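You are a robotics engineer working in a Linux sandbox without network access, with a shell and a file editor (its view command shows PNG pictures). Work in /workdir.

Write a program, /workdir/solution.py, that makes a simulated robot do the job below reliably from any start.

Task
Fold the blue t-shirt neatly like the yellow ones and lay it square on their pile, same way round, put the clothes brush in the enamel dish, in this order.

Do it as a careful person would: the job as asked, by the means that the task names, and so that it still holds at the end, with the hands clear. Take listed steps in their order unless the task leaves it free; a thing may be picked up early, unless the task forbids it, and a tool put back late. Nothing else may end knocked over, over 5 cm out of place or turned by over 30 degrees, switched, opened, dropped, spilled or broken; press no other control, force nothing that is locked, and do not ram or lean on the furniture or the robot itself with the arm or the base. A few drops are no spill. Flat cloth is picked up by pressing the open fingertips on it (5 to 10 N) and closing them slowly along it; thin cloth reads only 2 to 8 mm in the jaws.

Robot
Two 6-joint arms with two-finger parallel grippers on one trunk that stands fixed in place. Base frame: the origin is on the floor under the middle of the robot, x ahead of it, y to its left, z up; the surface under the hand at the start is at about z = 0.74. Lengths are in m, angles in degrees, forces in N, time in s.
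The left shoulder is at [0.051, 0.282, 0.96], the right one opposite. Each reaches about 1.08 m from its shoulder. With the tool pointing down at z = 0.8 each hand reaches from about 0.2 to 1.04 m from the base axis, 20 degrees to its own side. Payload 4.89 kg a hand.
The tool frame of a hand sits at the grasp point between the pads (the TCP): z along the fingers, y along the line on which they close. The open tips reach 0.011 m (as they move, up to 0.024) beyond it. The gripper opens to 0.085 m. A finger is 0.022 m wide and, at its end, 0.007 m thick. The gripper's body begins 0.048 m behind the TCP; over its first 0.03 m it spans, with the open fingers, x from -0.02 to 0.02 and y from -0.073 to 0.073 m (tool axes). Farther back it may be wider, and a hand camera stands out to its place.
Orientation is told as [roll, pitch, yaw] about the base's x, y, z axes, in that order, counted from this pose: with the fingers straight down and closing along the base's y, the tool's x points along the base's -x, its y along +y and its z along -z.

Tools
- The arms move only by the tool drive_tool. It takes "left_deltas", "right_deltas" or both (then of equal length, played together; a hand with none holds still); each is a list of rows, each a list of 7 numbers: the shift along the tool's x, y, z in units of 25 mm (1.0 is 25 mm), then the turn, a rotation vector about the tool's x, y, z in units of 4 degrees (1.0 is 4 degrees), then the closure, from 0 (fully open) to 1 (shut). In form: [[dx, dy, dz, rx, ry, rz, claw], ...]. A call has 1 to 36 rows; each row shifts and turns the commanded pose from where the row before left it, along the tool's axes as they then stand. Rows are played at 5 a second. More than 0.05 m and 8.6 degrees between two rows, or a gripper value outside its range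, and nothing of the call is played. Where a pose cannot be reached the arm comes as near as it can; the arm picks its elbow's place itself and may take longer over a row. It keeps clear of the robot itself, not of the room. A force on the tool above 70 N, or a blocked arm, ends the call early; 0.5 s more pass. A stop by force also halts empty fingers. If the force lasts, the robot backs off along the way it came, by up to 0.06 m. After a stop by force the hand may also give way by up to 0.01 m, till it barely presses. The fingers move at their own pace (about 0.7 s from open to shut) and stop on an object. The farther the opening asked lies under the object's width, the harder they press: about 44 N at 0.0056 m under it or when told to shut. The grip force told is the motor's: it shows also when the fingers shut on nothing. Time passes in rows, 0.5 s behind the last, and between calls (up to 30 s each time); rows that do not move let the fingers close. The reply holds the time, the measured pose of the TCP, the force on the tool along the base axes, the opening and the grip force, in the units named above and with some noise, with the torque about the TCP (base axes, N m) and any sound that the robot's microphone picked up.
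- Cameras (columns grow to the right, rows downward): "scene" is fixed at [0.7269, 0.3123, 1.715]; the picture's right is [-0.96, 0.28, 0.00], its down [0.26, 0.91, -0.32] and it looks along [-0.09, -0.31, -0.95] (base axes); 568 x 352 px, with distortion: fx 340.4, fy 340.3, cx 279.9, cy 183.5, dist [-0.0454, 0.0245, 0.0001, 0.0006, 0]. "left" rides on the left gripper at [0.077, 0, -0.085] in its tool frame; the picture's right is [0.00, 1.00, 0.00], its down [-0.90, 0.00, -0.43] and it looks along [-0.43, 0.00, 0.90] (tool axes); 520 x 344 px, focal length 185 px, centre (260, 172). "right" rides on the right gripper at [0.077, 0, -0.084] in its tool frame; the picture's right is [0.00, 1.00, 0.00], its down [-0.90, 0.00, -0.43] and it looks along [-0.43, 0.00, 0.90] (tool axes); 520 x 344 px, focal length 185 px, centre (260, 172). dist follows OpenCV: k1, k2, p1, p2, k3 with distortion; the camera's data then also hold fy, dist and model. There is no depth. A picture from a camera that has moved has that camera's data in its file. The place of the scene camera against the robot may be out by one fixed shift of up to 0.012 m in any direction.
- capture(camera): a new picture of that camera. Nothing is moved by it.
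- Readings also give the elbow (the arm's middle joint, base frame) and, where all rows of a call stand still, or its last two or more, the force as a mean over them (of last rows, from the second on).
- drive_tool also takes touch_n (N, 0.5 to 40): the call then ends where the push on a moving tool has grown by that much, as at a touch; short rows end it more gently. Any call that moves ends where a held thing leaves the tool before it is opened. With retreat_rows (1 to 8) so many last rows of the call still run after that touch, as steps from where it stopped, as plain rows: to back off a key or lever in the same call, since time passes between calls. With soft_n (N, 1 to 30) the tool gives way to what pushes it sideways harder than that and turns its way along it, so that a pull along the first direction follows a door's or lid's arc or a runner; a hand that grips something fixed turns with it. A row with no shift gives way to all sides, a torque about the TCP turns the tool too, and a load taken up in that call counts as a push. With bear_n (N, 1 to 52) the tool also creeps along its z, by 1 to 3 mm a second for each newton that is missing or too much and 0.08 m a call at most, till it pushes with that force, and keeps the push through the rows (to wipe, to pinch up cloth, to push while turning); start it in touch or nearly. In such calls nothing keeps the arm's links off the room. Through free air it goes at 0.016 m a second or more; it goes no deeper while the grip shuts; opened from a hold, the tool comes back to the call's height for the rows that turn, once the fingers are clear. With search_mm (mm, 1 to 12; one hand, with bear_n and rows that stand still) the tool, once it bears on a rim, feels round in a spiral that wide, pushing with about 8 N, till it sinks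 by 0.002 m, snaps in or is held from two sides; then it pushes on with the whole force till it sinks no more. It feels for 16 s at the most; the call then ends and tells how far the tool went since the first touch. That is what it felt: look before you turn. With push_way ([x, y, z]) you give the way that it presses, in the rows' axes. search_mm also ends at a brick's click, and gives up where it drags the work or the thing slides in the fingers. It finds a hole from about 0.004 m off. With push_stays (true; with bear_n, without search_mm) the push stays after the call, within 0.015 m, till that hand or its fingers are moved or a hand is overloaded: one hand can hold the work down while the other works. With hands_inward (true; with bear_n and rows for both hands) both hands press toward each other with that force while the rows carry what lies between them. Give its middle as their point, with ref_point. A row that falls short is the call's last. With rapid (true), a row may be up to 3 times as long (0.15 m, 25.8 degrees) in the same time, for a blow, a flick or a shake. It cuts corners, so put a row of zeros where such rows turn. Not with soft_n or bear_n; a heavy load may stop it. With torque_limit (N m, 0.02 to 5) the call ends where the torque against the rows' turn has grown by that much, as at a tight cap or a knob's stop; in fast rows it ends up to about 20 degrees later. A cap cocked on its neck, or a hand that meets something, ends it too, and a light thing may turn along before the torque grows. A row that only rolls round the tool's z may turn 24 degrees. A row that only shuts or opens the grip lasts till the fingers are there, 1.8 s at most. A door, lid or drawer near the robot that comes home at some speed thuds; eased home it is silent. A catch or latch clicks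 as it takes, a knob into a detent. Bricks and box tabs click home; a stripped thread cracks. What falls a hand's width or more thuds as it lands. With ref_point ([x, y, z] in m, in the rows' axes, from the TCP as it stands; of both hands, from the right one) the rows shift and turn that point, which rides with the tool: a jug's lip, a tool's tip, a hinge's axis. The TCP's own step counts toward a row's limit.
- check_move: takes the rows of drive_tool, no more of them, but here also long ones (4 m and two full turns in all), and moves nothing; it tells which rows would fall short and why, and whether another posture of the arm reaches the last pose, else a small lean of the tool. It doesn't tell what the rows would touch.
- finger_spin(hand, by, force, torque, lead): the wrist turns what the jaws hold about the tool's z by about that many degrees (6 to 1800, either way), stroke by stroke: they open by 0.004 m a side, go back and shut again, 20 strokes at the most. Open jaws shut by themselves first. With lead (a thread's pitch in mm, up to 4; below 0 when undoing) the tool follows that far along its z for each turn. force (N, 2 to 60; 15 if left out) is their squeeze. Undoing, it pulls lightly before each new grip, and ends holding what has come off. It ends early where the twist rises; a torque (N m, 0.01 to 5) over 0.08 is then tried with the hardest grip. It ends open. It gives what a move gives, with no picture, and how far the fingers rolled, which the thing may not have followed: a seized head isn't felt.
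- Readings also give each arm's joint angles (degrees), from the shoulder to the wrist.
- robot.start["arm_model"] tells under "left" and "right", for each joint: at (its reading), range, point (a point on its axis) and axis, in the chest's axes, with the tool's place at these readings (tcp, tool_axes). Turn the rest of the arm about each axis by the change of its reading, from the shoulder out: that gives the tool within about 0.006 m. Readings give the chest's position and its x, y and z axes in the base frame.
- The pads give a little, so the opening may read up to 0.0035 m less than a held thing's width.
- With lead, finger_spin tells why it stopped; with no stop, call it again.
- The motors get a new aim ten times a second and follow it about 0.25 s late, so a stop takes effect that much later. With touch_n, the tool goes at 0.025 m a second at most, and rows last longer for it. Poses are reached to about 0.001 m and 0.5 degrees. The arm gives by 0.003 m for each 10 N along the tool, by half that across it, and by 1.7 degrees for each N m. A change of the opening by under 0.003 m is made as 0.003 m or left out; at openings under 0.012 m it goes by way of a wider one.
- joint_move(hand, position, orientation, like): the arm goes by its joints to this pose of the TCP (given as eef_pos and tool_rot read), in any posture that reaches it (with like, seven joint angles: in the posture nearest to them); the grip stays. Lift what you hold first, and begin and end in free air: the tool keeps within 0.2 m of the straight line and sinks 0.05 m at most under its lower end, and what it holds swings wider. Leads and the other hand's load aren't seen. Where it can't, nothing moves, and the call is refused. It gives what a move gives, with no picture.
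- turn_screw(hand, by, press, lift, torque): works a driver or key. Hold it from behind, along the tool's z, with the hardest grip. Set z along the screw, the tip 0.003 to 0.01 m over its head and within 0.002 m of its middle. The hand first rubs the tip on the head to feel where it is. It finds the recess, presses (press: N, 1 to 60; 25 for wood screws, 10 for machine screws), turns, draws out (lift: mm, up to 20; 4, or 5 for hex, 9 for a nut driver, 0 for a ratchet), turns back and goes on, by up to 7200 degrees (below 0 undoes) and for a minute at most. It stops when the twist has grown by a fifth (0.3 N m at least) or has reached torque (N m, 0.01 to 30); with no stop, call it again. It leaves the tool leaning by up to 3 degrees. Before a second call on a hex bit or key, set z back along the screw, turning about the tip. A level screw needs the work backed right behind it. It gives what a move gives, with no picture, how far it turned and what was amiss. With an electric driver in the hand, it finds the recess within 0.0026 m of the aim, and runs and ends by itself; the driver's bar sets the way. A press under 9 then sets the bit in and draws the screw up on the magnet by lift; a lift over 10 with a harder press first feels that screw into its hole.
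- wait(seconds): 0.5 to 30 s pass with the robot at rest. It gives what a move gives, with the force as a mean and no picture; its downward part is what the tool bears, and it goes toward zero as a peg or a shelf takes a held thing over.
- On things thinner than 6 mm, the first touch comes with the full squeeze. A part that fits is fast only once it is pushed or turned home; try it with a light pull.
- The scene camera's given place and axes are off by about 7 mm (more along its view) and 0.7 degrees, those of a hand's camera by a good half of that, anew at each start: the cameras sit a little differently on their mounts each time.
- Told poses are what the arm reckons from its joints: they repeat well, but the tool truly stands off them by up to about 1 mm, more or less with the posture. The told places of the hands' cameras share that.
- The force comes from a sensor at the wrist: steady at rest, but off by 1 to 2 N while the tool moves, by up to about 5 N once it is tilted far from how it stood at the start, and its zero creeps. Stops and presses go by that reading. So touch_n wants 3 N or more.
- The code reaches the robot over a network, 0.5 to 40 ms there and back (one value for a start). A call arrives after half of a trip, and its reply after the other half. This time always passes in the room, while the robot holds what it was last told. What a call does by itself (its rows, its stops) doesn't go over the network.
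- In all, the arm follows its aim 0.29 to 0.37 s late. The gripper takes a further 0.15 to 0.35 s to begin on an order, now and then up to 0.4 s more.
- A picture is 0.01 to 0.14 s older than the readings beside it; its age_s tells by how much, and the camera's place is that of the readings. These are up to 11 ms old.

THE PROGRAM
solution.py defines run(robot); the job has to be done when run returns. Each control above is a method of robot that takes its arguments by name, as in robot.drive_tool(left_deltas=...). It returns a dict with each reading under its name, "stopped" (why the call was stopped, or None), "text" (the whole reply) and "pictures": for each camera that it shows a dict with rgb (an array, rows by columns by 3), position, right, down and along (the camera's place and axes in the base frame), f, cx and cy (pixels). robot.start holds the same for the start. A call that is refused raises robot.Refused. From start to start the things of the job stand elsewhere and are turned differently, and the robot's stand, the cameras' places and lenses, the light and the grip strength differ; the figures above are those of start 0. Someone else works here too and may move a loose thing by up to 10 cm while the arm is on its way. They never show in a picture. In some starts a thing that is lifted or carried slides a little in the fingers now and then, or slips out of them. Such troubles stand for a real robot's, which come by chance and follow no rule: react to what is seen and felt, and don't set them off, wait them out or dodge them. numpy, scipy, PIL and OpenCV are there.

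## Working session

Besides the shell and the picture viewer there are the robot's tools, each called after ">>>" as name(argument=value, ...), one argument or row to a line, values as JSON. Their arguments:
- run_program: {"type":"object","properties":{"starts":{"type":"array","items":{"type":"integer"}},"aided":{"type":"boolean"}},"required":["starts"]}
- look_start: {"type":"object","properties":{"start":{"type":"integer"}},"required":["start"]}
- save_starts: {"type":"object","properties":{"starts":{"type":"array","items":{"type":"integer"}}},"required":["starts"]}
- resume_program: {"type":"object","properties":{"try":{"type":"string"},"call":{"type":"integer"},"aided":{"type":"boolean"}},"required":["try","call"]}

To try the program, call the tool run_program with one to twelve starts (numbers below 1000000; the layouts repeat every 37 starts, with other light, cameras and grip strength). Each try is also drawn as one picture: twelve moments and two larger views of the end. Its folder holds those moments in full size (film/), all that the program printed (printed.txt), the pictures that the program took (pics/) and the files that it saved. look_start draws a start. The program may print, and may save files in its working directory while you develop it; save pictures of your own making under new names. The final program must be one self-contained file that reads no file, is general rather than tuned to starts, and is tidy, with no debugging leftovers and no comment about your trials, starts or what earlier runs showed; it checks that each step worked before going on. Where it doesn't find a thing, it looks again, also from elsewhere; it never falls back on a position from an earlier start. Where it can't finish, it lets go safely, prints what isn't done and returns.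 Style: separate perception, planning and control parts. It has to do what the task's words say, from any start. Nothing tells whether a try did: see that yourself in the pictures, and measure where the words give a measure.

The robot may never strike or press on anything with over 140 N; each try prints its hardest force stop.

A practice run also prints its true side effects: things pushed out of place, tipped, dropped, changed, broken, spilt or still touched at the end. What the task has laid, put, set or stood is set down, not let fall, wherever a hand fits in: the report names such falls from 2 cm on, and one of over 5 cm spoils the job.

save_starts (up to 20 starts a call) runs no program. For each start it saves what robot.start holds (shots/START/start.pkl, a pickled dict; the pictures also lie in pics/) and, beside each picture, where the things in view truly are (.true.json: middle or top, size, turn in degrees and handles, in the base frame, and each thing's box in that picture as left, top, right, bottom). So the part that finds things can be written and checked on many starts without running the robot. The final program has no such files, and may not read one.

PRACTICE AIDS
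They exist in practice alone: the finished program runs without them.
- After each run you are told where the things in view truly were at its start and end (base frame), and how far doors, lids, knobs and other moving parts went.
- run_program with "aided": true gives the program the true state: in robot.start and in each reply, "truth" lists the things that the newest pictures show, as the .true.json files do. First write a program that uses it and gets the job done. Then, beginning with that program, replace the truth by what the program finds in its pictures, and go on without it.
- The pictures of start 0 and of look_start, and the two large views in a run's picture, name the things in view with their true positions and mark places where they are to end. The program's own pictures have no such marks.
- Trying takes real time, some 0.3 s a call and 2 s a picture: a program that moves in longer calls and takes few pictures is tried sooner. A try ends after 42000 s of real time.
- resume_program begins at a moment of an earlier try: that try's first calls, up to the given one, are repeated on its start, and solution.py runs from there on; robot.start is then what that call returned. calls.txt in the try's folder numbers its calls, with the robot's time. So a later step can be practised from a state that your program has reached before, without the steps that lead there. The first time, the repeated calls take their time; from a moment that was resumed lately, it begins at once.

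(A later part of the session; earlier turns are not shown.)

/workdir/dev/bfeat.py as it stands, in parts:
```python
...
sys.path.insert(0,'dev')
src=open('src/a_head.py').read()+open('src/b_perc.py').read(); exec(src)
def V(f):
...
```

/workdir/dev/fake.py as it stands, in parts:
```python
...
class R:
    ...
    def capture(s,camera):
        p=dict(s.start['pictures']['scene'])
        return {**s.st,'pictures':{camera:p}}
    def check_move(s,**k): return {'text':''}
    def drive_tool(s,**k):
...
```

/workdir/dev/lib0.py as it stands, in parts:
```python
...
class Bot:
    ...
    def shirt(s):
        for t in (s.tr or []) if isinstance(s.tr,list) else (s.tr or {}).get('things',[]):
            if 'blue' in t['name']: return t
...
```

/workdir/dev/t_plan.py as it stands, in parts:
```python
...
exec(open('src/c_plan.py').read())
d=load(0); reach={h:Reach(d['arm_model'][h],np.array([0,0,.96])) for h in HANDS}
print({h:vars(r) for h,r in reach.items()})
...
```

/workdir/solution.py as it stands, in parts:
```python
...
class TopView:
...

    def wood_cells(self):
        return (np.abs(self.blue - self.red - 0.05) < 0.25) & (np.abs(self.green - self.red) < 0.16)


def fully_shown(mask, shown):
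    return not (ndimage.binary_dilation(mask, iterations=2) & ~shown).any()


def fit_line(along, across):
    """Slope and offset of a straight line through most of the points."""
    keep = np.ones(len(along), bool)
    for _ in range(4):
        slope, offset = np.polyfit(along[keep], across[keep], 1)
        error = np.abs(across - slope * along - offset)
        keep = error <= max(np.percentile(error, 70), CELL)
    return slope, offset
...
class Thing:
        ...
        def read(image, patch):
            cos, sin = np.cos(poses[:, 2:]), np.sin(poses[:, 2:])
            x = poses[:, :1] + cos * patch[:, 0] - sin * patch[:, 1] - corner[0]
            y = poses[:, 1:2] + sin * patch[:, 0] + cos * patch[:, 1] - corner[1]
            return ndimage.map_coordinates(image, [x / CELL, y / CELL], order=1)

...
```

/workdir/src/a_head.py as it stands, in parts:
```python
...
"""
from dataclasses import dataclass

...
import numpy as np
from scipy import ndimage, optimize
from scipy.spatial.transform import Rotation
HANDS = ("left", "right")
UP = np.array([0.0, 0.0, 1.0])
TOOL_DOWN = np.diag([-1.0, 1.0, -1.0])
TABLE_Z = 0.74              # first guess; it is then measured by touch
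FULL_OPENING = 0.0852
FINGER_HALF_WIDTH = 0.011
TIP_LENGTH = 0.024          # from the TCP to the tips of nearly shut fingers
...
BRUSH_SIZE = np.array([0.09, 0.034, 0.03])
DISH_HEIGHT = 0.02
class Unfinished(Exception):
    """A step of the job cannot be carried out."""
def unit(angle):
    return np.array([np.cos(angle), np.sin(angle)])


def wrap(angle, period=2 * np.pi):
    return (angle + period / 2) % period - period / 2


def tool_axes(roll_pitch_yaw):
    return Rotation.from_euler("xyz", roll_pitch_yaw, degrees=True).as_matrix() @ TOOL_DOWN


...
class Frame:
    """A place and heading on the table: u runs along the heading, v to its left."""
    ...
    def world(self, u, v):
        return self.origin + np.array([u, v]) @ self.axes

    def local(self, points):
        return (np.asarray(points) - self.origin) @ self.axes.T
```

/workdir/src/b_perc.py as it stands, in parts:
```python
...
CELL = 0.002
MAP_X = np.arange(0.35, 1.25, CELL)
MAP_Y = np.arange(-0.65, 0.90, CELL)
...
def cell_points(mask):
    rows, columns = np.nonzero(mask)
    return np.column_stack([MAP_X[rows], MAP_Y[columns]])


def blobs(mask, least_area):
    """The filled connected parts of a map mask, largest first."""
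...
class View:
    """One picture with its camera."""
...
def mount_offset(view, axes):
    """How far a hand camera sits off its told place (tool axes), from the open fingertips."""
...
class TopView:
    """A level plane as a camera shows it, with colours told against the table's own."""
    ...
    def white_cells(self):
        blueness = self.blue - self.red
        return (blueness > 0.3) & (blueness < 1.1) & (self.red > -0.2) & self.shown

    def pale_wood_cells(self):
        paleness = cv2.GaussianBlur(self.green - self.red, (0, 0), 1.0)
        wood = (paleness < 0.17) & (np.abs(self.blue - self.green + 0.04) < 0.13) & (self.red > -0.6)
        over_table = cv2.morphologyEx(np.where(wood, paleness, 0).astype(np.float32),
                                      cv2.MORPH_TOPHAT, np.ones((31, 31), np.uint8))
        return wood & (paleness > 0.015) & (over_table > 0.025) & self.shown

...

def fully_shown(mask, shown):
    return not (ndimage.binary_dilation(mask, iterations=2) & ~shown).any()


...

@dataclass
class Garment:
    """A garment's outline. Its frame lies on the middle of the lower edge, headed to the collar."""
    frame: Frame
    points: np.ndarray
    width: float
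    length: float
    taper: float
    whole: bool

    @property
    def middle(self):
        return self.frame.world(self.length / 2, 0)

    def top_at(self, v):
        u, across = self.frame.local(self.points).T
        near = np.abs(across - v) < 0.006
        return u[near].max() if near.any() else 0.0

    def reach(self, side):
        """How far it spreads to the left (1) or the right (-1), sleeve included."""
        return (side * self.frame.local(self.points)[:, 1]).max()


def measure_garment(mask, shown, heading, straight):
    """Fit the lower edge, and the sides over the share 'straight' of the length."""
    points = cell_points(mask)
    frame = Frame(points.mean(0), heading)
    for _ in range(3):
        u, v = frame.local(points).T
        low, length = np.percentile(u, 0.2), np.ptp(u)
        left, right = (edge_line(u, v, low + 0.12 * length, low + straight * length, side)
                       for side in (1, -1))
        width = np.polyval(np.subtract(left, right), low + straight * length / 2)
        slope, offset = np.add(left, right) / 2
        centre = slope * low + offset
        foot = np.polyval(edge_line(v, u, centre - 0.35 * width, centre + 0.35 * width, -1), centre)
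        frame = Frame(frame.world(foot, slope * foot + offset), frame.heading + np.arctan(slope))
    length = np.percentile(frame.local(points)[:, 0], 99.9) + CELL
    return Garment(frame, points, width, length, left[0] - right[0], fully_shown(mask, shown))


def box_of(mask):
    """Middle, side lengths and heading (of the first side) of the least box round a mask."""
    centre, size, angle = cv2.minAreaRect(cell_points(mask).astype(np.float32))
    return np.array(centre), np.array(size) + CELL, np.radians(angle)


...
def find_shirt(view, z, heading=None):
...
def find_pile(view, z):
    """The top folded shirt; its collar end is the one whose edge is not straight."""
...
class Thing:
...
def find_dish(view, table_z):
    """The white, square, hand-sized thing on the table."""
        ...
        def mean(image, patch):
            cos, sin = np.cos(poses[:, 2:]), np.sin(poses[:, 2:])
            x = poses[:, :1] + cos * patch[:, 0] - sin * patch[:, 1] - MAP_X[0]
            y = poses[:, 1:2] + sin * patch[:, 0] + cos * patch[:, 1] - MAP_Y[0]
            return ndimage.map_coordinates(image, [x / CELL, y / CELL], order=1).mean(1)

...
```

```bash
cd /workdir && cp -r src dev/src_v1 && python3 - <<'E'
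s=open('src/b_perc.py').read()
# colour classes
a=s.index('    def pale_wood_cells(self):'); b=s.index('def fully_shown')
s=s[:a]+'''    def wood_cells(self):
        return ((np.abs(self.green - self.red - 0.04) < 0.13) & (self.red > -0.7)
                & (np.abs(self.blue - self.green + 0.04) < 0.13) & self.shown)

    def pale_wood_cells(self):
        wood = self.wood_cells()
        paleness = np.where(wood, cv2.GaussianBlur(self.green - self.red, (0, 0), 1.0), 0)
        over_table = cv2.morphologyEx(paleness, cv2.MORPH_TOPHAT, np.ones((31, 31), np.uint8))
        return (paleness > 0.015) & (over_table > 0.025)

    def dark_cells(self):
        return (self.red < -0.7) & (self.blue < 0) & self.shown


'''+s[b:]
a=s.index('@dataclass\nclass Garment'); b=s.index('    def top_at')
s=s[:a]+'''@dataclass
class Thing:
    """A thing on the table; the patch holds the points that it covers, in its own frame."""
    frame: Frame
    patch: np.ndarray
    whole: bool

    @property
    def middle(self):
        return self.frame.origin

    @property
    def points(self):
        return self.frame.origin + self.patch @ self.frame.axes


@dataclass
class Garment(Thing):
    """Its frame lies on the middle of the lower edge and is headed toward the collar."""
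    width: float
    length: float

    @property
    def middle(self):
        return self.frame.world(self.length / 2, 0)

'''+s[b:]
s=s.replace('''        u, across = self.frame.local(self.points).T
''','''        u, across = self.patch.T
''').replace("return (side * self.frame.local(self.points)[:, 1]).max()","return (side * self.patch[:, 1]).max()")
s=s.replace('''    length = np.percentile(frame.local(points)[:, 0], 99.9) + CELL
    return Garment(frame, points, width, length, left[0] - right[0], fully_shown(mask, shown))
''','''    patch = frame.local(points)
    return Garment(frame, patch, fully_shown(mask, shown), width, np.percentile(patch[:, 0], 99.9) + CELL)
''')
a=s.index('@dataclass\nclass Thing:\n    frame: Frame\n    whole: bool = True')
s=s[:a]+'''def find_dish(view, z):
    """The white, square, hand-sized thing whose rim is at this height."""
    top = TopView(view, z)
    for mask in blobs(top.white_cells(), 0.009):
        centre, size, angle = box_of(mask)
        if 0.11 < size.min() and size.max() < 0.17 and mask.sum() * CELL ** 2 > 0.85 * size.prod():
            frame = Frame(centre, angle)
            return Thing(frame, frame.local(cell_points(mask)), fully_shown(mask, top.shown))
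    return None


def mean_under(image, patch, poses):
    """The mean of a map under a patch, for each of the patch's poses (x, y, heading)."""
    cos, sin = np.cos(poses[:, 2:]), np.sin(poses[:, 2:])
    x = poses[:, :1] + cos * patch[:, 0] - sin * patch[:, 1] - MAP_X[0]
    y = poses[:, 1:2] + sin * patch[:, 0] + cos * patch[:, 1] - MAP_Y[0]
    return ndimage.map_coordinates(image, [x / CELL, y / CELL], np.float32, order=1).mean(1)


def best_frame(score, poses, spans):
    """Search around the best of the poses in ever smaller spans. Gives the frame and its score."""
    steps = np.linspace(-1, 1, 9)
    nudges = np.stack(np.meshgrid(steps, steps, steps), -1).reshape(-1, 3)
    for shift, turn in spans:
        poses = poses[score(poses).argmax()] + nudges * [shift, shift, turn]
    scores = score(poses)
    return Frame(poses[scores.argmax(), :2], poses[scores.argmax(), 2]), scores.max()


def brush_patches():
    """Sample points on the brush's back: its face, and just inside and outside each edge."""
    half_length, half_width = BRUSH_SIZE[:2] / 2
    along, across = np.linspace(-0.036, 0.036, 10), np.linspace(-0.01, 0.01, 4)
    face = np.stack(np.meshgrid(along, across), -1).reshape(-1, 2)
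    edges = []
    for side in (1, -1):
        edges.append([np.column_stack([along, np.full(10, side * (half_width + gap))])
                      for gap in (-0.003, 0.003)])
        edges.append([np.column_stack([np.full(4, side * (half_length + gap)), across])
                      for gap in (-0.003, 0.003)])
    return face, edges


def find_brush(view, z):
    """The brush's back: an oblong of pale wood, of its size, with an edge on all four sides."""
    top = TopView(view, z)
    pale = top.pale_wood_cells().astype(np.float32)
    colours = [(top.red + top.green) / 2, 3 * (top.green - top.red), top.blue - top.green]
    face, edges = brush_patches()

    def score(poses):
        steps = [[mean_under(colour, inner, poses) - mean_under(colour, outer, poses)
                  for inner, outer in edges] for colour in colours]
        sharpness = np.tanh(np.linalg.norm(steps, axis=0) / 0.3)
        return (sharpness.mean(0) + sharpness.min(0)) / 2 - 2 * (1 - mean_under(pale, face, poses))

    seeds = cell_points(cv2.blur(pale, (11, 11)) > 0.9)[::3]
    if not len(seeds):
        return None
    headings = np.radians(np.arange(0, 180, 10))
    poses = np.column_stack([np.repeat(seeds, len(headings), 0), np.tile(headings, len(seeds))])
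    frame, likeness = best_frame(score, poses, [(0.004, 0.12), (0.001, 0.03)])
    return Thing(frame, face, True) if likeness > 0.5 else None


def has_moved(thing, tops):
    """Whether wood now shows well inside the outline that the thing had."""
    wood = np.any([top.wood_cells() for top in tops], axis=0)
    covered = np.zeros_like(wood)
    cells = np.round((thing.points - [MAP_X[0], MAP_Y[0]]) / CELL).astype(int)
    covered[tuple(np.clip(cells, 0, np.array(wood.shape) - 1).T)] = True
    inner = ndimage.binary_erosion(ndimage.binary_closing(covered), iterations=4)
    return bool(blobs(wood & inner, 0.0004))


def follow(thing, tops, own_cells):
    """The thing at the place where it now lies, from views in which it is partly hidden."""
    wood = np.any([top.wood_cells() for top in tops], axis=0)
    evidence = np.where(wood, -2.0, np.any([own_cells(top) for top in tops], axis=0))
    patch = thing.patch[::len(thing.patch) // 600]
    before = np.append(thing.frame.origin, thing.frame.heading)

    def score(poses):
        return (mean_under(evidence, patch, poses)
                - np.linalg.norm((poses - before) * [0.3, 0.3, 0.03], axis=1))

    frame, _ = best_frame(score, before[None], [(0.14, 0.6), (0.04, 0.3), (0.012, 0.1), (0.004, 0.03)])
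    return replace(thing, frame=frame)


'''
open('src/b_perc.py','w').write(s)
h=open('src/a_head.py').read().replace('from dataclasses import dataclass','from dataclasses import dataclass, replace').replace('from scipy import ndimage, optimize','from scipy import ndimage')
open('src/a_head.py','w').write(h)
E
cat > src/c_plan.py <<'E'
# ------------------------------------------------------------------------------ planning

PINCH_OPENING = 0.045
CLOTH = 0.002               # height of pressed cloth over what it lies on
FOLD_FALL = 0.016           # how far past the fingertips a pinched fold falls when let go
SIZE_ALLOWANCE = 0.008      # the rounded edges of a folded shirt that don't show from above
GRIP_INSET = 0.025
WIDTH_EXTRA = 0.0
SPREAD = 0.0
LAY_PITCH = 30
HALF_LEAN = 10


@dataclass
class Pose:
    position: np.ndarray
    axes: np.ndarray

    @property
    def tip(self):
        """The middle of the fingertips, at the height of their lowest corner."""
        low = FINGER_HALF_WIDTH * abs(self.axes[2, 0])
        return self.position + TIP_LENGTH * self.axes[:, 2] - low * UP

    @staticmethod
    def at_tip(place, z, axes):
        return Pose(np.append(place, z) - Pose(np.zeros(3), axes).tip, axes)

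    def shifted(self, shift):
        return Pose(self.position + shift, self.axes)


def hand_axes(yaw, *leans):
    """Fingers down, turned by yaw, then swung in turn by each (toward heading, degrees)."""
    axes = Rotation.from_rotvec(yaw * UP).as_matrix() @ TOOL_DOWN
    for toward, degrees in leans:
        hinge = np.append(unit(toward - np.pi / 2), 0)
        axes = Rotation.from_rotvec(np.radians(degrees) * hinge).as_matrix() @ axes
    return axes


class Reach:
    """Tells from the arm's model whether a pose leaves the elbow comfortably bent."""

    def __init__(self, model, chest):
        points, axes = np.array(model["point"]), np.array(model["axis"])
        in_plane = points - np.outer(points @ axes[1], axes[1])
        self.shoulder = points[0] + chest
        self.span = 0.985 * (np.linalg.norm(in_plane[3] - in_plane[1])
                             + np.linalg.norm(in_plane[4] - in_plane[3]))
        self.side_step = (points[5] - points[0]) @ axes[1]
        self.wrist = abs((points[6] - points[5]) @ axes[5])
        self.hand = abs((np.array(model["tcp"]) - points[5]) @ axes[6])

    def spare(self, pose):
        wrist = pose.position - self.hand * pose.axes[:, 2] - self.shoulder
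        bearing = (np.arctan2(wrist[1], wrist[0])
                   - np.arcsin(np.clip(self.side_step / np.hypot(*wrist[:2]), -1, 1)))
        normal = np.append(unit(bearing + np.pi / 2), 0)
        link = np.cross(pose.axes[:, 2], normal)
        forearm_end = wrist - self.side_step * normal - self.wrist * link / np.linalg.norm(link)
        return self.span - np.linalg.norm(forearm_end)

    def first_within(self, paths):
        """The first of these paths that is in reach all along, or None."""
        spares = [min(self.spare(pose) for pose in path) for path in paths]
        best = next((i for i, spare in enumerate(spares) if spare >= 0), int(np.argmax(spares)))
        return paths[best] if spares[best] > -0.012 else None

    def bearing(self, place):
        return np.arctan2(*(place - self.shoulder[:2])[::-1])

    def look_pose(self, place, z):
        """A pose from which the hand's camera has the place in the clear part of its picture."""
        outward = self.bearing(place)
        for back in np.arange(0, 1, 0.03):
            lean = np.clip(160 * (back - 0.06), 0, 20)
            pose = Pose(np.append(place - back * unit(outward), z), hand_axes(0.0, (outward, lean)))
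            if self.spare(pose) >= 0:
                break
        return pose

    def rest_pose(self, z):
        outside = np.sign(self.shoulder[1]) * 0.15
        return Pose(np.append(self.shoulder[:2] + [0.5, outside], z), hand_axes(0.0))

    def sweep(self):
        """Places that together cover the table in front of this arm."""
        outside = np.sign(self.shoulder[1])
        return [self.shoulder[:2] + [ahead, outside * across]
                for across in (0.0, -0.22, 0.25) for ahead in (0.6, 0.85)]


@dataclass
class Fold:
    """Each hand's poses: pressed on the cloth, pinched, just raised, then lifted and laid."""
    paths: dict
    lift_end: int

    def part(self, first, last=None):
        return {hand: path[first:last] for hand, path in self.paths.items()}

    def over(self, index, height):
        return {hand: [path[index].shifted(height * UP)] for hand, path in self.paths.items()}


def plan_side_fold(reach, shirt, side, keep, table_z):
    """Ways to tuck one side under, so that the width 'keep' remains."""
    line = side * (keep + 0.003 - shirt.width / 2)
    gather = PINCH_OPENING / 2
    lift = max(shirt.reach(side) - side * line, shirt.reach(-side) - side * line) - gather + 0.008
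    inward_and_up = [(0, 0), (gather, 0), (gather + 0.005, 0.02),
                     (gather + 0.35 * lift, 0.52 * lift), (gather + 0.85 * lift, lift),
                     (gather + 0.75 * lift, 0.8 * lift), (gather + 0.25 * lift, 0.3 * lift),
                     (gather - 0.003, 0.012)]
    heading = shirt.frame.heading

    def path(hand, u, least_lean):
        return reach[hand].first_within([
            [Pose.at_tip(shirt.frame.world(u, line - side * inward), table_z + CLOTH + up,
                         hand_axes(heading, (heading, lean))) for inward, up in inward_and_up]
            for lean in range(least_lean, 41, 5)])

    return [Fold({"left": path("left", shirt.top_at(line) - 0.03, far), "right": path("right", 0.02, near)}, 5)
            for far, near in ((25, 0), (25, 15), (35, 10))]


def plan_half_fold(reach, strip, pile, table_z, pile_z):
    """Ways to lift the strip by the line across its middle and lay it out on the pile."""
    half_span = strip.width / 2 - GRIP_INSET
    shoulder = min(strip.top_at(side * (strip.width / 2 - 0.025)) for side in (1, -1))
    line = min(strip.length - pile.length - SIZE_ALLOWANCE, shoulder / 2 + 0.004)
    gather = PINCH_OPENING / 2
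    hang = strip.length - line - gather
    clear = pile_z + hang + 0.02
    floor = table_z + CLOTH
    end = FOLD_FALL - SIZE_ALLOWANCE / 2
    # frame, u, height, share of the hand's pitch toward the collar
    stations = [(strip.frame, line, floor, 0), (strip.frame, line + gather, floor, 0),
                (strip.frame, line + gather + 0.005, floor + 0.02, 0),
                (strip.frame, line + gather + 0.03, floor + 0.12, 0.4),
                (strip.frame, line + gather + 0.03, clear, 1),
                (pile.frame, end + hang + 0.015, clear, 1),
                (pile.frame, end + 0.5 * hang, pile_z + 0.5 * hang, 1),
                (pile.frame, end, pile_z + 0.018, 1)]

    def path(side, lean):
        return [Pose.at_tip(frame.world(u, side * (half_span + (SPREAD if share else 0))), z,
                            hand_axes(frame.heading - side * np.pi / 2,
                                      (frame.heading - side * np.pi / 2, lean),
                                      (frame.heading, share * LAY_PITCH)))
                for frame, u, z, share in stations]

    return [Fold({hand: reach[hand].first_within([path(side, lean) for lean in range(least, 41, 5)])
                  for hand, side in zip(HANDS, (1, -1))}, 6) for least in (HALF_LEAN, HALF_LEAN + 10)]


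def way_around(start, goal, pile):
    """The place at which a carry from start to goal bends to keep clear of the pile."""
    share = np.clip((pile.middle - start) @ (goal - start) / max(np.sum((goal - start) ** 2), 1e-9), 0.3, 0.7)
    away = start + share * (goal - start) - pile.middle
    return pile.middle + away * max(1, 0.26 / np.linalg.norm(away))


def plan_brush_carry(reach, brush, goal, pile, table_z, most_lean):
    """Poses that hold the brush level: gripped, lifted, half way, over the goal and at it."""
    def yaw_at(frame):
        bearing = reach.bearing(frame.origin)
        return bearing + wrap(frame.heading - bearing, np.pi)

    first, last = yaw_at(brush.frame), yaw_at(goal)
    stations = [(brush.middle, first, 0), (brush.middle, first, 0.025),
                (way_around(brush.middle, goal.origin, pile), last, DISH_HEIGHT + 0.018),
                (goal.origin, last, DISH_HEIGHT + 0.018), (goal.origin, last, 0)]
    return reach.first_within([[Pose.at_tip(place, table_z + 0.003 + up, hand_axes(yaw, (yaw, lean)))
                                for place, yaw, up in stations] for lean in range(0, most_lean + 1, 5)])


def overhang(packet, pile):
    """How far the packet's edges lie outside the pile's: foot, right, collar end, left."""
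    points = pile.frame.local(packet.points)
    low, high = np.percentile(points, [0.1, 99.9], axis=0)
    corner = np.array([0, -pile.width / 2])
    return np.append(corner - low, high - corner - [pile.length, pile.width]) - SIZE_ALLOWANCE / 2


def lies_in(brush, dish):
    return np.abs(dish.frame.local(brush.points)).max() < np.abs(dish.patch).max() - 0.012


E
cat > src/d_ctrl.py <<'E'
# ------------------------------------------------------------------------------- control

FREE_STEP = 0.045           # metres a row
CARRY_STEP = 0.025
TURN_STEP = np.radians(8.0)
GIVE = 0.0003               # metres that the arm yields along the tool for each newton
PINCH_FORCE = 9.0
CLOTH_IN_JAWS = 0.0015


def rows_through(start, steps):
    """The rows that lead a hand from its start through (pose, opening) steps."""
    rows = []
    for pose, opening in steps:
        shift = start.axes.T @ (pose.position - start.position) / 0.025
        turn = Rotation.from_matrix(start.axes.T @ pose.axes).as_rotvec(degrees=True) / 4
        rows.append([*map(float, (*shift, *turn, np.clip(1 - opening / FULL_OPENING, 0, 1)))])
        start = pose
    return rows


class Arms:
    """Both arms, moved through poses in the base frame."""

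    def __init__(self, robot):
        self.robot = robot
        self.state = robot.start
        self.opening = {hand: self.width(hand) for hand in HANDS}

    def pose(self, hand):
        return Pose(np.array(self.state[hand + "_eef_pos"], float),
                    tool_axes(self.state[hand + "_tool_rot"]))

    def width(self, hand):
        return self.state[hand + "_grip_width"]

    def commanded(self, hand):
        """The pose that the next rows count from: under a push it lies beyond the measured one."""
        pose = self.pose(hand)
        push = -np.array(self.state[hand + "_force"]) @ pose.axes[:, 2]
        return pose.shifted(GIVE * push * pose.axes[:, 2]) if push > 4 else pose

    def is_at(self, hand, pose):
        now = self.pose(hand)
        return (np.linalg.norm(now.position - pose.position) < 0.008
                and np.abs(now.axes - pose.axes).max() < 0.05)

    def can_follow(self, paths):
        rows = {hand + "_deltas": rows_through(self.pose(hand), [(pose, PINCH_OPENING) for pose in path])
                for hand, path in paths.items()}
        return "short" not in self.robot.check_move(**rows)["text"]

    def play(self, steps, starts=None, **options):
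        """Play for each hand as many (pose, opening), a row each. Tells whether none was stopped."""
        for first in range(0, max(map(len, steps.values())), 36):
            rows = {}
            for hand in steps:
                start = starts[hand] if starts and not first else self.commanded(hand)
                rows[hand + "_deltas"] = rows_through(start, steps[hand][first:first + 36])
                self.opening[hand] = steps[hand][-1][1]
            self.state = self.robot.drive_tool(**rows, **options)
            if self.state["stopped"]:
                return False
        return True

    def move(self, paths, step=FREE_STEP, opening=None, **options):
        """Lead the hands in step through their lists of poses. Tells whether they arrived."""
        last = {hand: self.commanded(hand) for hand in paths}
        steps = {hand: [] for hand in paths}
        for leg in range(max(map(len, paths.values()))):
            goals = {hand: path[min(leg, len(path) - 1)] for hand, path in paths.items()}
            shifts = {hand: goals[hand].position - last[hand].position for hand in paths}
            turns = {hand: Rotation.from_matrix(last[hand].axes.T @ goals[hand].axes).as_rotvec()
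                     for hand in paths}
            count = int(np.ceil(max(1, *(np.linalg.norm(s) / step for s in shifts.values()),
                                    *(np.linalg.norm(t) / TURN_STEP for t in turns.values()))))
            for hand in paths:
                for share in np.arange(1, count + 1) / count:
                    axes = last[hand].axes @ Rotation.from_rotvec(share * turns[hand]).as_matrix()
                    steps[hand].append((Pose(last[hand].position + share * shifts[hand], axes),
                                        self.opening[hand] if opening is None else opening))
            last = goals
        return self.play(steps, **options) and all(self.is_at(hand, last[hand]) for hand in paths)

    def go(self, paths, opening):
        """Move empty hands through free air; if they hinder each other, one after the other."""
        paths = {hand: path for hand, path in paths.items()
                 if not self.is_at(hand, path[-1]) or abs(self.opening[hand] - opening) > 0.002}
        if not paths or self.move(paths, opening=opening):
            return
        for hand in 2 * list(paths):
            if not self.is_at(hand, paths[hand][-1]):
                self.move({hand: paths[hand][-1:]}, opening=opening)
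        if not all(self.is_at(hand, path[-1]) for hand, path in paths.items()):
            raise Unfinished("an arm did not get to its place")

    def set_opening(self, hands, opening, rows=2):
        self.play({hand: [(self.commanded(hand), opening)] * rows for hand in hands})

    def touch_down(self, hand, depth, force=4.0):
        """Lower the hand till it meets something. Tells whether it did."""
        self.move({hand: [self.pose(hand).shifted(-depth * UP)]}, step=0.005, touch_n=force)
        return bool(self.state["stopped"])

    def pinch(self, paths):
        """Press the open fingertips on the cloth and shut them slowly, each hand along its path."""
        steps, starts = {}, {hand: self.pose(hand) for hand in paths}
        for hand, (pressed, pinched) in paths.items():
            shift = pinched.position - pressed.position
            steps[hand] = [(starts[hand].shifted(share * shift), (1 - share) * PINCH_OPENING)
                           for share in (0, 0, 0, 0.15, 0.3, 0.45, 0.6, 0.75, 0.9, 1, 1)]
        self.play(steps, starts, bear_n=PINCH_FORCE)

    def carry_cloth(self, paths, step=CARRY_STEP):
        """Tells whether both hands arrived with the cloth still in their jaws."""
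        return self.move(paths, step) and all(self.width(hand) >= CLOTH_IN_JAWS for hand in paths)

    def holds_brush(self, hand):
        return abs(self.width(hand) - BRUSH_SIZE[1]) < 0.008

    def let_go(self, hands, opening):
        """Open a little and draw the fingers out along themselves, then upward."""
        self.set_opening(hands, opening)
        paths = {}
        for hand in hands:
            back = self.pose(hand).shifted(-0.03 * self.pose(hand).axes[:, 2])
            paths[hand] = [back, back.shifted(0.07 * UP)]
        self.move(paths, step=0.035)


class Eyes:
    """Takes pictures, and corrects the place of each hand's camera by its fingertips."""

    def __init__(self, robot, arms, reach):
        self.robot, self.arms, self.reach = robot, arms, reach
        self.offsets = {hand: [] for hand in HANDS}

    def view(self, camera):
        picture = self.robot.capture(camera=camera)["pictures"][camera]
        if camera not in HANDS:
            return View(picture, on_hand=False)
        axes, offsets = self.arms.pose(camera).axes, self.offsets[camera]
        if self.arms.width(camera) > FULL_OPENING - 0.001 and len(offsets) < 3:
            offset = mount_offset(View(picture, on_hand=True), axes)
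            offsets += [] if offset is None else [offset]
        shift = axes @ np.median(offsets, axis=0) if offsets else 0.0
        return View(picture, on_hand=True, shift=shift)

    def places_to_look(self, hand, find, known):
        if known:
            yield known.middle
        for camera in ("scene", *HANDS):
            seen = find(self.view(camera))
            if seen:
                yield seen.middle
        yield from self.reach[hand].sweep()

    def locate(self, hand, find, known, z):
        """Look at a thing from height z right over it, searching for it if need be."""
        for place in self.places_to_look(hand, find, known):
            for _ in range(3):
                self.arms.go({hand: [self.reach[hand].look_pose(place, z)]}, FULL_OPENING)
                thing = find(self.view(hand))
                if not thing or np.linalg.norm(thing.middle - place) < (0.1 if thing.whole else 0.03):
                    break
                place = thing.middle
            if thing:
                return thing
        return None


E
cat > src/e_task.py <<'E'
# ---------------------------------------------------------------------------------- task

ATTEMPTS = 3
SHIRT_LOOK = 0.39           # heights of the hand over what it looks at
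PILE_LOOK = 0.26
BRUSH_LOOK = 0.22


def needed(thing, name):
    if thing is None:
        raise Unfinished(f"the {name} was not found")
    return thing


class Job:
    def __init__(self, robot):
        chest = np.array(robot.start["chest position"])
        self.reach = {hand: Reach(robot.start["arm_model"][hand], chest) for hand in HANDS}
        self.arms = Arms(robot)
        self.eyes = Eyes(robot, self.arms, self.reach)
        self.table_z = TABLE_Z
        self.pile_z = TABLE_Z + 0.04
        self.shirt = self.pile = self.dish = self.brush = None
        self.shirt_heading = self.free_spot = None

    # -- looking

    def see_shirt(self, view):
        return find_shirt(view, self.table_z + 0.004, self.shirt_heading)

    def see_pile(self, view):
        return find_pile(view, self.pile_z - 0.011)

    def see_dish(self, view):
        return find_dish(view, self.table_z + DISH_HEIGHT)

    def see_brush(self, view):
        return find_brush(view, self.table_z + BRUSH_SIZE[2] - 0.002)

    def look_at_cloth(self):
        heights = {"left": self.table_z + SHIRT_LOOK, "right": self.pile_z + PILE_LOOK}
        if self.shirt and self.pile:
            self.arms.go({hand: [self.reach[hand].look_pose(thing.middle, heights[hand])]
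                          for hand, thing in zip(HANDS, (self.shirt, self.pile))}, FULL_OPENING)
        self.pile = needed(self.eyes.locate("right", self.see_pile, self.pile, heights["right"]), "pile")
        self.shirt = needed(self.eyes.locate("left", self.see_shirt, self.shirt, heights["left"]), "shirt")
        self.shirt_heading = self.shirt.frame.heading

    def survey(self):
        scene = self.eyes.view("scene")
        self.shirt, self.pile, self.brush = self.see_shirt(scene), self.see_pile(scene), self.see_brush(scene)
        self.look_at_cloth()
        self.free_spot = self.shirt.frame.world(0.13, -0.04)
        self.arms.go({"right": [Pose.at_tip(self.pile.middle, self.pile_z + 0.04, hand_axes(0))]}, 0.02)
        if self.arms.touch_down("right", 0.08, 3.0):
            self.pile_z = self.arms.pose("right").tip[2]
        self.arms.move({"right": [self.arms.pose("right").shifted(0.1 * UP)]})

    def hand_tops(self, z):
        return [TopView(self.eyes.view(hand), z) for hand in HANDS]

    # -- the shirt

    def first_free(self, folds):
        for fold in folds:
            if all(fold.paths.values()):
                hover = fold.over(0, 0.08)
                if self.arms.can_follow({hand: hover[hand] + fold.paths[hand] for hand in HANDS}):
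                    return fold
        raise Unfinished("the hands cannot reach the fold together")

    def take_up(self, fold):
        """Pinch the shirt with both hands and raise it a little. Tells whether both hold it."""
        self.arms.go(fold.over(0, 0.08), PINCH_OPENING)
        if has_moved(self.shirt, self.hand_tops(self.table_z + 0.004)):
            return False
        self.arms.move(fold.over(0, 0.004), step=0.04)
        self.arms.pinch(fold.part(0, 2))
        if self.arms.carry_cloth(fold.part(2, 3)):
            return True
        self.arms.move(fold.over(1, 0.008))
        self.arms.let_go(HANDS, 0.025)
        return False

    def fold_side(self, side, keep):
        for _ in range(ATTEMPTS):
            fold = self.first_free(plan_side_fold(self.reach, self.shirt, side, keep, self.table_z))
            if self.take_up(fold):
                self.arms.carry_cloth(fold.part(3, fold.lift_end))
                self.arms.carry_cloth(fold.part(fold.lift_end), 0.02)
                self.arms.let_go(HANDS, 0.025)
            self.look_at_cloth()
            if self.shirt.reach(side) + self.shirt.width / 2 < keep + 0.025:
                return
        raise Unfinished("a side of the shirt did not stay tucked under")

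    def fold_sides(self):
        width = self.pile.width + SIZE_ALLOWANCE + WIDTH_EXTRA
        self.fold_side(-1, (self.shirt.width + width) / 2)
        self.fold_side(1, width)

    def plan_half_fold(self):
        return plan_half_fold(self.reach, self.shirt, self.pile, self.table_z, self.pile_z)

    def lay_on_pile(self):
        for _ in range(ATTEMPTS):
            fold = self.first_free(self.plan_half_fold())
            if self.take_up(fold):
                break
            self.look_at_cloth()
        else:
            raise Unfinished("the folded shirt could not be picked up")
        if not self.arms.carry_cloth(fold.part(3, fold.lift_end)):
            raise Unfinished("the shirt slipped out of a hand")
        tops = self.hand_tops(self.pile_z - 0.011)
        if has_moved(self.pile, tops):
            self.pile = follow(self.pile, tops, TopView.yellow_cells)
            fold = self.plan_half_fold()[0]
            self.arms.carry_cloth(fold.part(fold.lift_end - 1, fold.lift_end))
        self.arms.carry_cloth(fold.part(fold.lift_end), 0.02)
        self.arms.let_go(HANDS, 0.025)

    def check_packet(self):
        self.arms.go({"left": [self.reach["left"].rest_pose(self.table_z + 0.3)],
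                      "right": [self.reach["right"].look_pose(self.pile.middle, self.pile_z + PILE_LOOK)]},
                     FULL_OPENING)
        self.packet = find_shirt(self.eyes.view("right"), self.pile_z + 0.015, self.pile.frame.heading)

    # -- the brush

    def make_room_for(self, hand):
        other = HANDS[1 - HANDS.index(hand)]
        self.arms.go({other: [self.reach[other].rest_pose(self.table_z + 0.3)]}, FULL_OPENING)

    def locate_brush(self):
        hands = HANDS if not self.brush or self.brush.middle[1] > self.free_spot[1] + 0.05 else HANDS[::-1]
        for hand in hands:
            self.make_room_for(hand)
            brush = self.eyes.locate(hand, self.see_brush, self.brush, self.table_z + BRUSH_LOOK)
            if brush:
                return brush
        raise Unfinished("the brush was not found")

    def locate_dish(self):
        return needed(self.eyes.locate("right", self.see_dish, self.dish, self.table_z + PILE_LOOK), "dish")

    def plan_carry(self, hand, goal, most_lean):
        return plan_brush_carry(self.reach[hand], self.brush, goal, self.pile, self.table_z, most_lean)

    def dish_goal(self):
        return Frame(self.dish.middle, wrap(self.dish.frame.heading, np.pi / 2))

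    def grip_brush(self, hand, plan):
        """Come down over the brush, look again and grip it. Gives the path to carry it along."""
        for _ in range(ATTEMPTS):
            path = plan()
            if not path:
                return None
            self.arms.go({hand: [path[0].shifted(0.12 * UP), path[0].shifted(0.06 * UP)]}, FULL_OPENING)
            before, self.brush = self.brush, self.see_brush(self.eyes.view(hand))
            if not self.brush:
                self.brush = before
                return None
            if np.linalg.norm(self.brush.middle - before.middle) < 0.015:
                path = plan() or path
                break
        else:
            return None
        self.arms.move({hand: [path[0].shifted(0.04 * UP)]}, opening=0.065)
        self.arms.touch_down(hand, 0.04, 6.0)
        if self.arms.pose(hand).tip[2] < self.table_z + 0.015:
            self.arms.set_opening([hand], 0.0, 3)
            if self.arms.holds_brush(hand):
                return path
        self.arms.let_go([hand], 0.065)
        return None

    def carry_brush(self, hand, path):
        """Tells whether the brush is still in the hand, and notes where it was last felt."""
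        arrived = self.arms.move({hand: path}, step=0.035)
        self.brush = replace(self.brush, frame=Frame(self.arms.pose(hand).tip[:2], 0.0))
        return arrived and self.arms.holds_brush(hand)

    def set_brush_down(self, hand):
        if self.arms.holds_brush(hand):
            self.arms.touch_down(hand, self.arms.pose(hand).tip[2] - self.table_z + 0.005)
        self.arms.let_go([hand], 0.055)

    def bring_to_dish(self, hand):
        path = self.grip_brush(hand, lambda: self.plan_carry(hand, self.dish_goal(), 15))
        if not path:
            return
        if self.carry_brush(hand, path[1:4]):
            tops = [TopView(self.eyes.view(hand), self.table_z + DISH_HEIGHT)]
            self.dish_check = has_moved(self.dish, tops), follow(self.dish, tops, TopView.white_cells)
        self.set_brush_down(hand)

    def bring_to_free_spot(self, hand):
        path = self.grip_brush(hand, lambda: self.plan_carry(hand, Frame(self.free_spot, 0.0), 40))
        if path:
            self.carry_brush(hand, path[1:4])
            self.set_brush_down(hand)

    def put_brush_away(self):
        self.dish = self.locate_dish()
        for _ in range(3 * ATTEMPTS):
            self.brush = self.locate_brush()
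            if np.linalg.norm(self.brush.middle - self.dish.middle) < 0.2:
                self.dish = self.locate_dish()
                if lies_in(self.brush, self.dish):
                    return
            hand = next((hand for hand in HANDS[::-1] if self.plan_carry(hand, self.dish_goal(), 15)), None)
            if hand:
                self.make_room_for(hand)
                self.bring_to_dish(hand)
            else:
                self.make_room_for("left")
                self.bring_to_free_spot("left")
        raise Unfinished("the brush did not get into the dish")


def run(robot):
    job = Job(robot)
    job.survey()
    job.fold_sides()
    job.lay_on_pile()
    job.check_packet()
    job.put_brush_away()
E
cat > dev/harness.py <<'E'


# ---- dev harness
import time as _t, sys as _s, traceback as _tb
def _log(*a):
    with open('log.txt','a') as f: print(*a,file=f)
def _fmt(x):
    if isinstance(x,Garment): return f"G(o={x.frame.origin.round(4)} hd={np.degrees(wrap(x.frame.heading)):.1f} w={x.width:.4f} l={x.length:.4f} L={x.reach(1):.3f} R={x.reach(-1):.3f} whole={x.whole})"
    if isinstance(x,Thing): return f"T(o={x.frame.origin.round(4)} hd={np.degrees(wrap(x.frame.heading)):.1f} {x.whole})"
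    if isinstance(x,Frame): return f"F({x.origin.round(3)} {np.degrees(x.heading):.0f})"
    if isinstance(x,tuple): return ' '.join(map(_fmt,x))
    if isinstance(x,(list,Fold)): return type(x).__name__
    return str(x)
class _Spy:
    def __init__(s,r): s._r=r; s.start=r.start; s.Refused=r.Refused; s.t0=_t.time(); s.n=0; s.truth=None
    def __getattr__(s,k):
        def call(**kw):
            L=getattr(s._r,k)(**kw); s.n+=1
            if L.get('truth'): s.truth=L['truth']
            if k=='check_move': _log(f"#{s.n} check",L['text'][:300])
            elif k!='capture' and 'clock' in L:
                n=max([len(v) for a,v in kw.items() if a.endswith('deltas')] or [0])
                extra=[l[:110] for l in L['text'].split('\n') if not l.startswith(('left_','right_','chest','clock','left joints','right joints'))]
                _log(f"#{s.n} n={n} {[a[0] if a.endswith('deltas') else (a,v) for a,v in kw.items()]} t={L['clock']} rt={_t.time()-s.t0:.0f}",*[f"{h[0]}{L[h+'_eef_pos']} F{L[h+'_force']} w{L[h+'_grip_width']} g{L[h+'_grasp_force']}" for h in HANDS if h+'_deltas' in kw or k!='drive_tool'],*(['!!']+extra if extra else []))
            return L
        return call
_R=[None]
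def _truth(word):
    t=_R[0].truth; t=(t if isinstance(t,list) else t['things']) if t else []
    for x in t:
        if word in x['name']: _log('   truth',word,{k:v for k,v in x.items() if k in('own_corners','top_z','neck','corners') or (word!='blue' and k in ('centre','yaw','tilt'))})
def _wrap(cls,name,after):
    f=getattr(cls,name)
    def g(self,*a,**k):
        r=f(self,*a,**k); after(self,r,*a); return r
    setattr(cls,name,g)
def _say(tag,*things): _log('==',tag,f'(call {_R[0].n})',*map(_fmt,things))
_wrap(Job,'look_at_cloth',lambda s,r:(_say('look',s.shirt,s.pile),_truth('blue')))
_wrap(Job,'survey',lambda s,r:_say('survey',s.pile_z,s.brush))
_wrap(Job,'take_up',lambda s,r,f:_say('take_up',r))
_wrap(Job,'locate_brush',lambda s,r:(_say('brush',r),_truth('brush')))
_wrap(Job,'locate_dish',lambda s,r:(_say('dish',r),_truth('dish')))
_wrap(Job,'grip_brush',lambda s,r,*a:_say('grip',r is not None,s.brush))
_wrap(Job,'bring_to_dish',lambda s,r,*a:_say('to_dish',getattr(s,'dish_check',None)))
def _packet(s,r):
    _say('packet',s.packet,(overhang(s.packet,s.pile)*1e3).round(0)); _truth('blue')
    p=s.pile.frame.local(s.packet.points); print('packet overhang',(overhang(s.packet,s.pile)*1e3).round(0),'widths',[int(1e3*np.ptp(p[abs(p[:,0]-u)<.004,1])) for u in (.02,.06,.1,.14,.18)])
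    if SIDE_SHOT:
        s.arms.go({'left':[Pose(np.append(s.pile.middle+[0,.27],.85),hand_axes(-np.pi/2,(-np.pi/2,35)))],'right':[s.reach['right'].rest_pose(1.1)]},FULL_OPENING); _R[0].capture(camera='left')
        s.arms.go({'left':[s.reach['left'].rest_pose(1.04)]},FULL_OPENING)
SIDE_SHOT=False
_wrap(Job,'check_packet',_packet)
_hm=has_moved
def has_moved(thing,tops):
    r=_hm(thing,tops); _say('has_moved',r,thing)
    if isinstance(thing,Garment) and thing.length<.3: _say('follow',follow(thing,tops,TopView.yellow_cells)); _truth('blue')
    return r
_run=run
def run(robot):
    V=_VAR.get(robot.start['left_eef_pos'][0],{}); globals().update(V); _log(V); print(V)
    _R[0]=_Spy(robot)
    try: _run(_R[0])
    except Exception: _log(_tb.format_exc()); print(_tb.format_exc()[-200:])
E
cat dev/fake.py
```

```text
# kinematic stand-in that only checks the code runs: replays start pictures, follows rows
import sys,pickle,numpy as np,os
from scipy.spatial.transform import Rotation as Ro
os.makedirs('/tmp/fk',exist_ok=True); os.chdir('/tmp/fk'); open('log.txt','w')
g={'__name__':'sol'}; import types; m=types.ModuleType('sol'); sys.modules['sol']=m; exec(open('/workdir/solution.py').read(),m.__dict__)
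class R:
    class Refused(Exception): pass
    def __init__(s,n): s.start=pickle.load(open(f'/workdir/shots/{n}/start.pkl','rb')); s.st=dict(s.start)
    def capture(s,camera):
        p=dict(s.start['pictures']['scene'])
        return {**s.st,'pictures':{camera:p}}
    def check_move(s,**k): return {'text':''}
    def drive_tool(s,**k):
        st=s.st=dict(s.st); st['stopped']=None; st['text']=''; n=0
        for h in('left','right'):
            rows=k.get(h+'_deltas')
            if not rows: continue
            n=len(rows); assert n<=36
            p=np.array(st[h+'_eef_pos']); A=m.tool_axes(st[h+'_tool_rot'])
            for r in rows:
                assert np.linalg.norm(r[:3])<=2 and np.linalg.norm(r[3:6])<=2.15 and 0<=r[6]<=1,r
                p=p+A@np.array(r[:3])*.025; A=A@Ro.from_rotvec(np.array(r[3:6])*4,degrees=True).as_matrix()
                if 'touch_n' in k and p[2]<(0.806 if p[1]<0 and p[0]<0.8 else 0.771): st['stopped']='touch'; break
            st[h+'_eef_pos']=p.round(4).tolist(); st[h+'_tool_rot']=Ro.from_matrix(A@m.TOOL_DOWN).as_euler('xyz',degrees=True).round(1).tolist(); st[h+'_grip_width']=round(max(0.004,(1-r[6])*0.0852),4)
        st['clock']=round(st['clock']+0.5+0.2*n,1); return st
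m.mount_offset=lambda *a:None
_V=m.View.__init__
m.View.__init__=lambda s,p,on_hand,shift=0.0:_V(s,p,False,shift)
m.run(R(int(sys.argv[1])))
```

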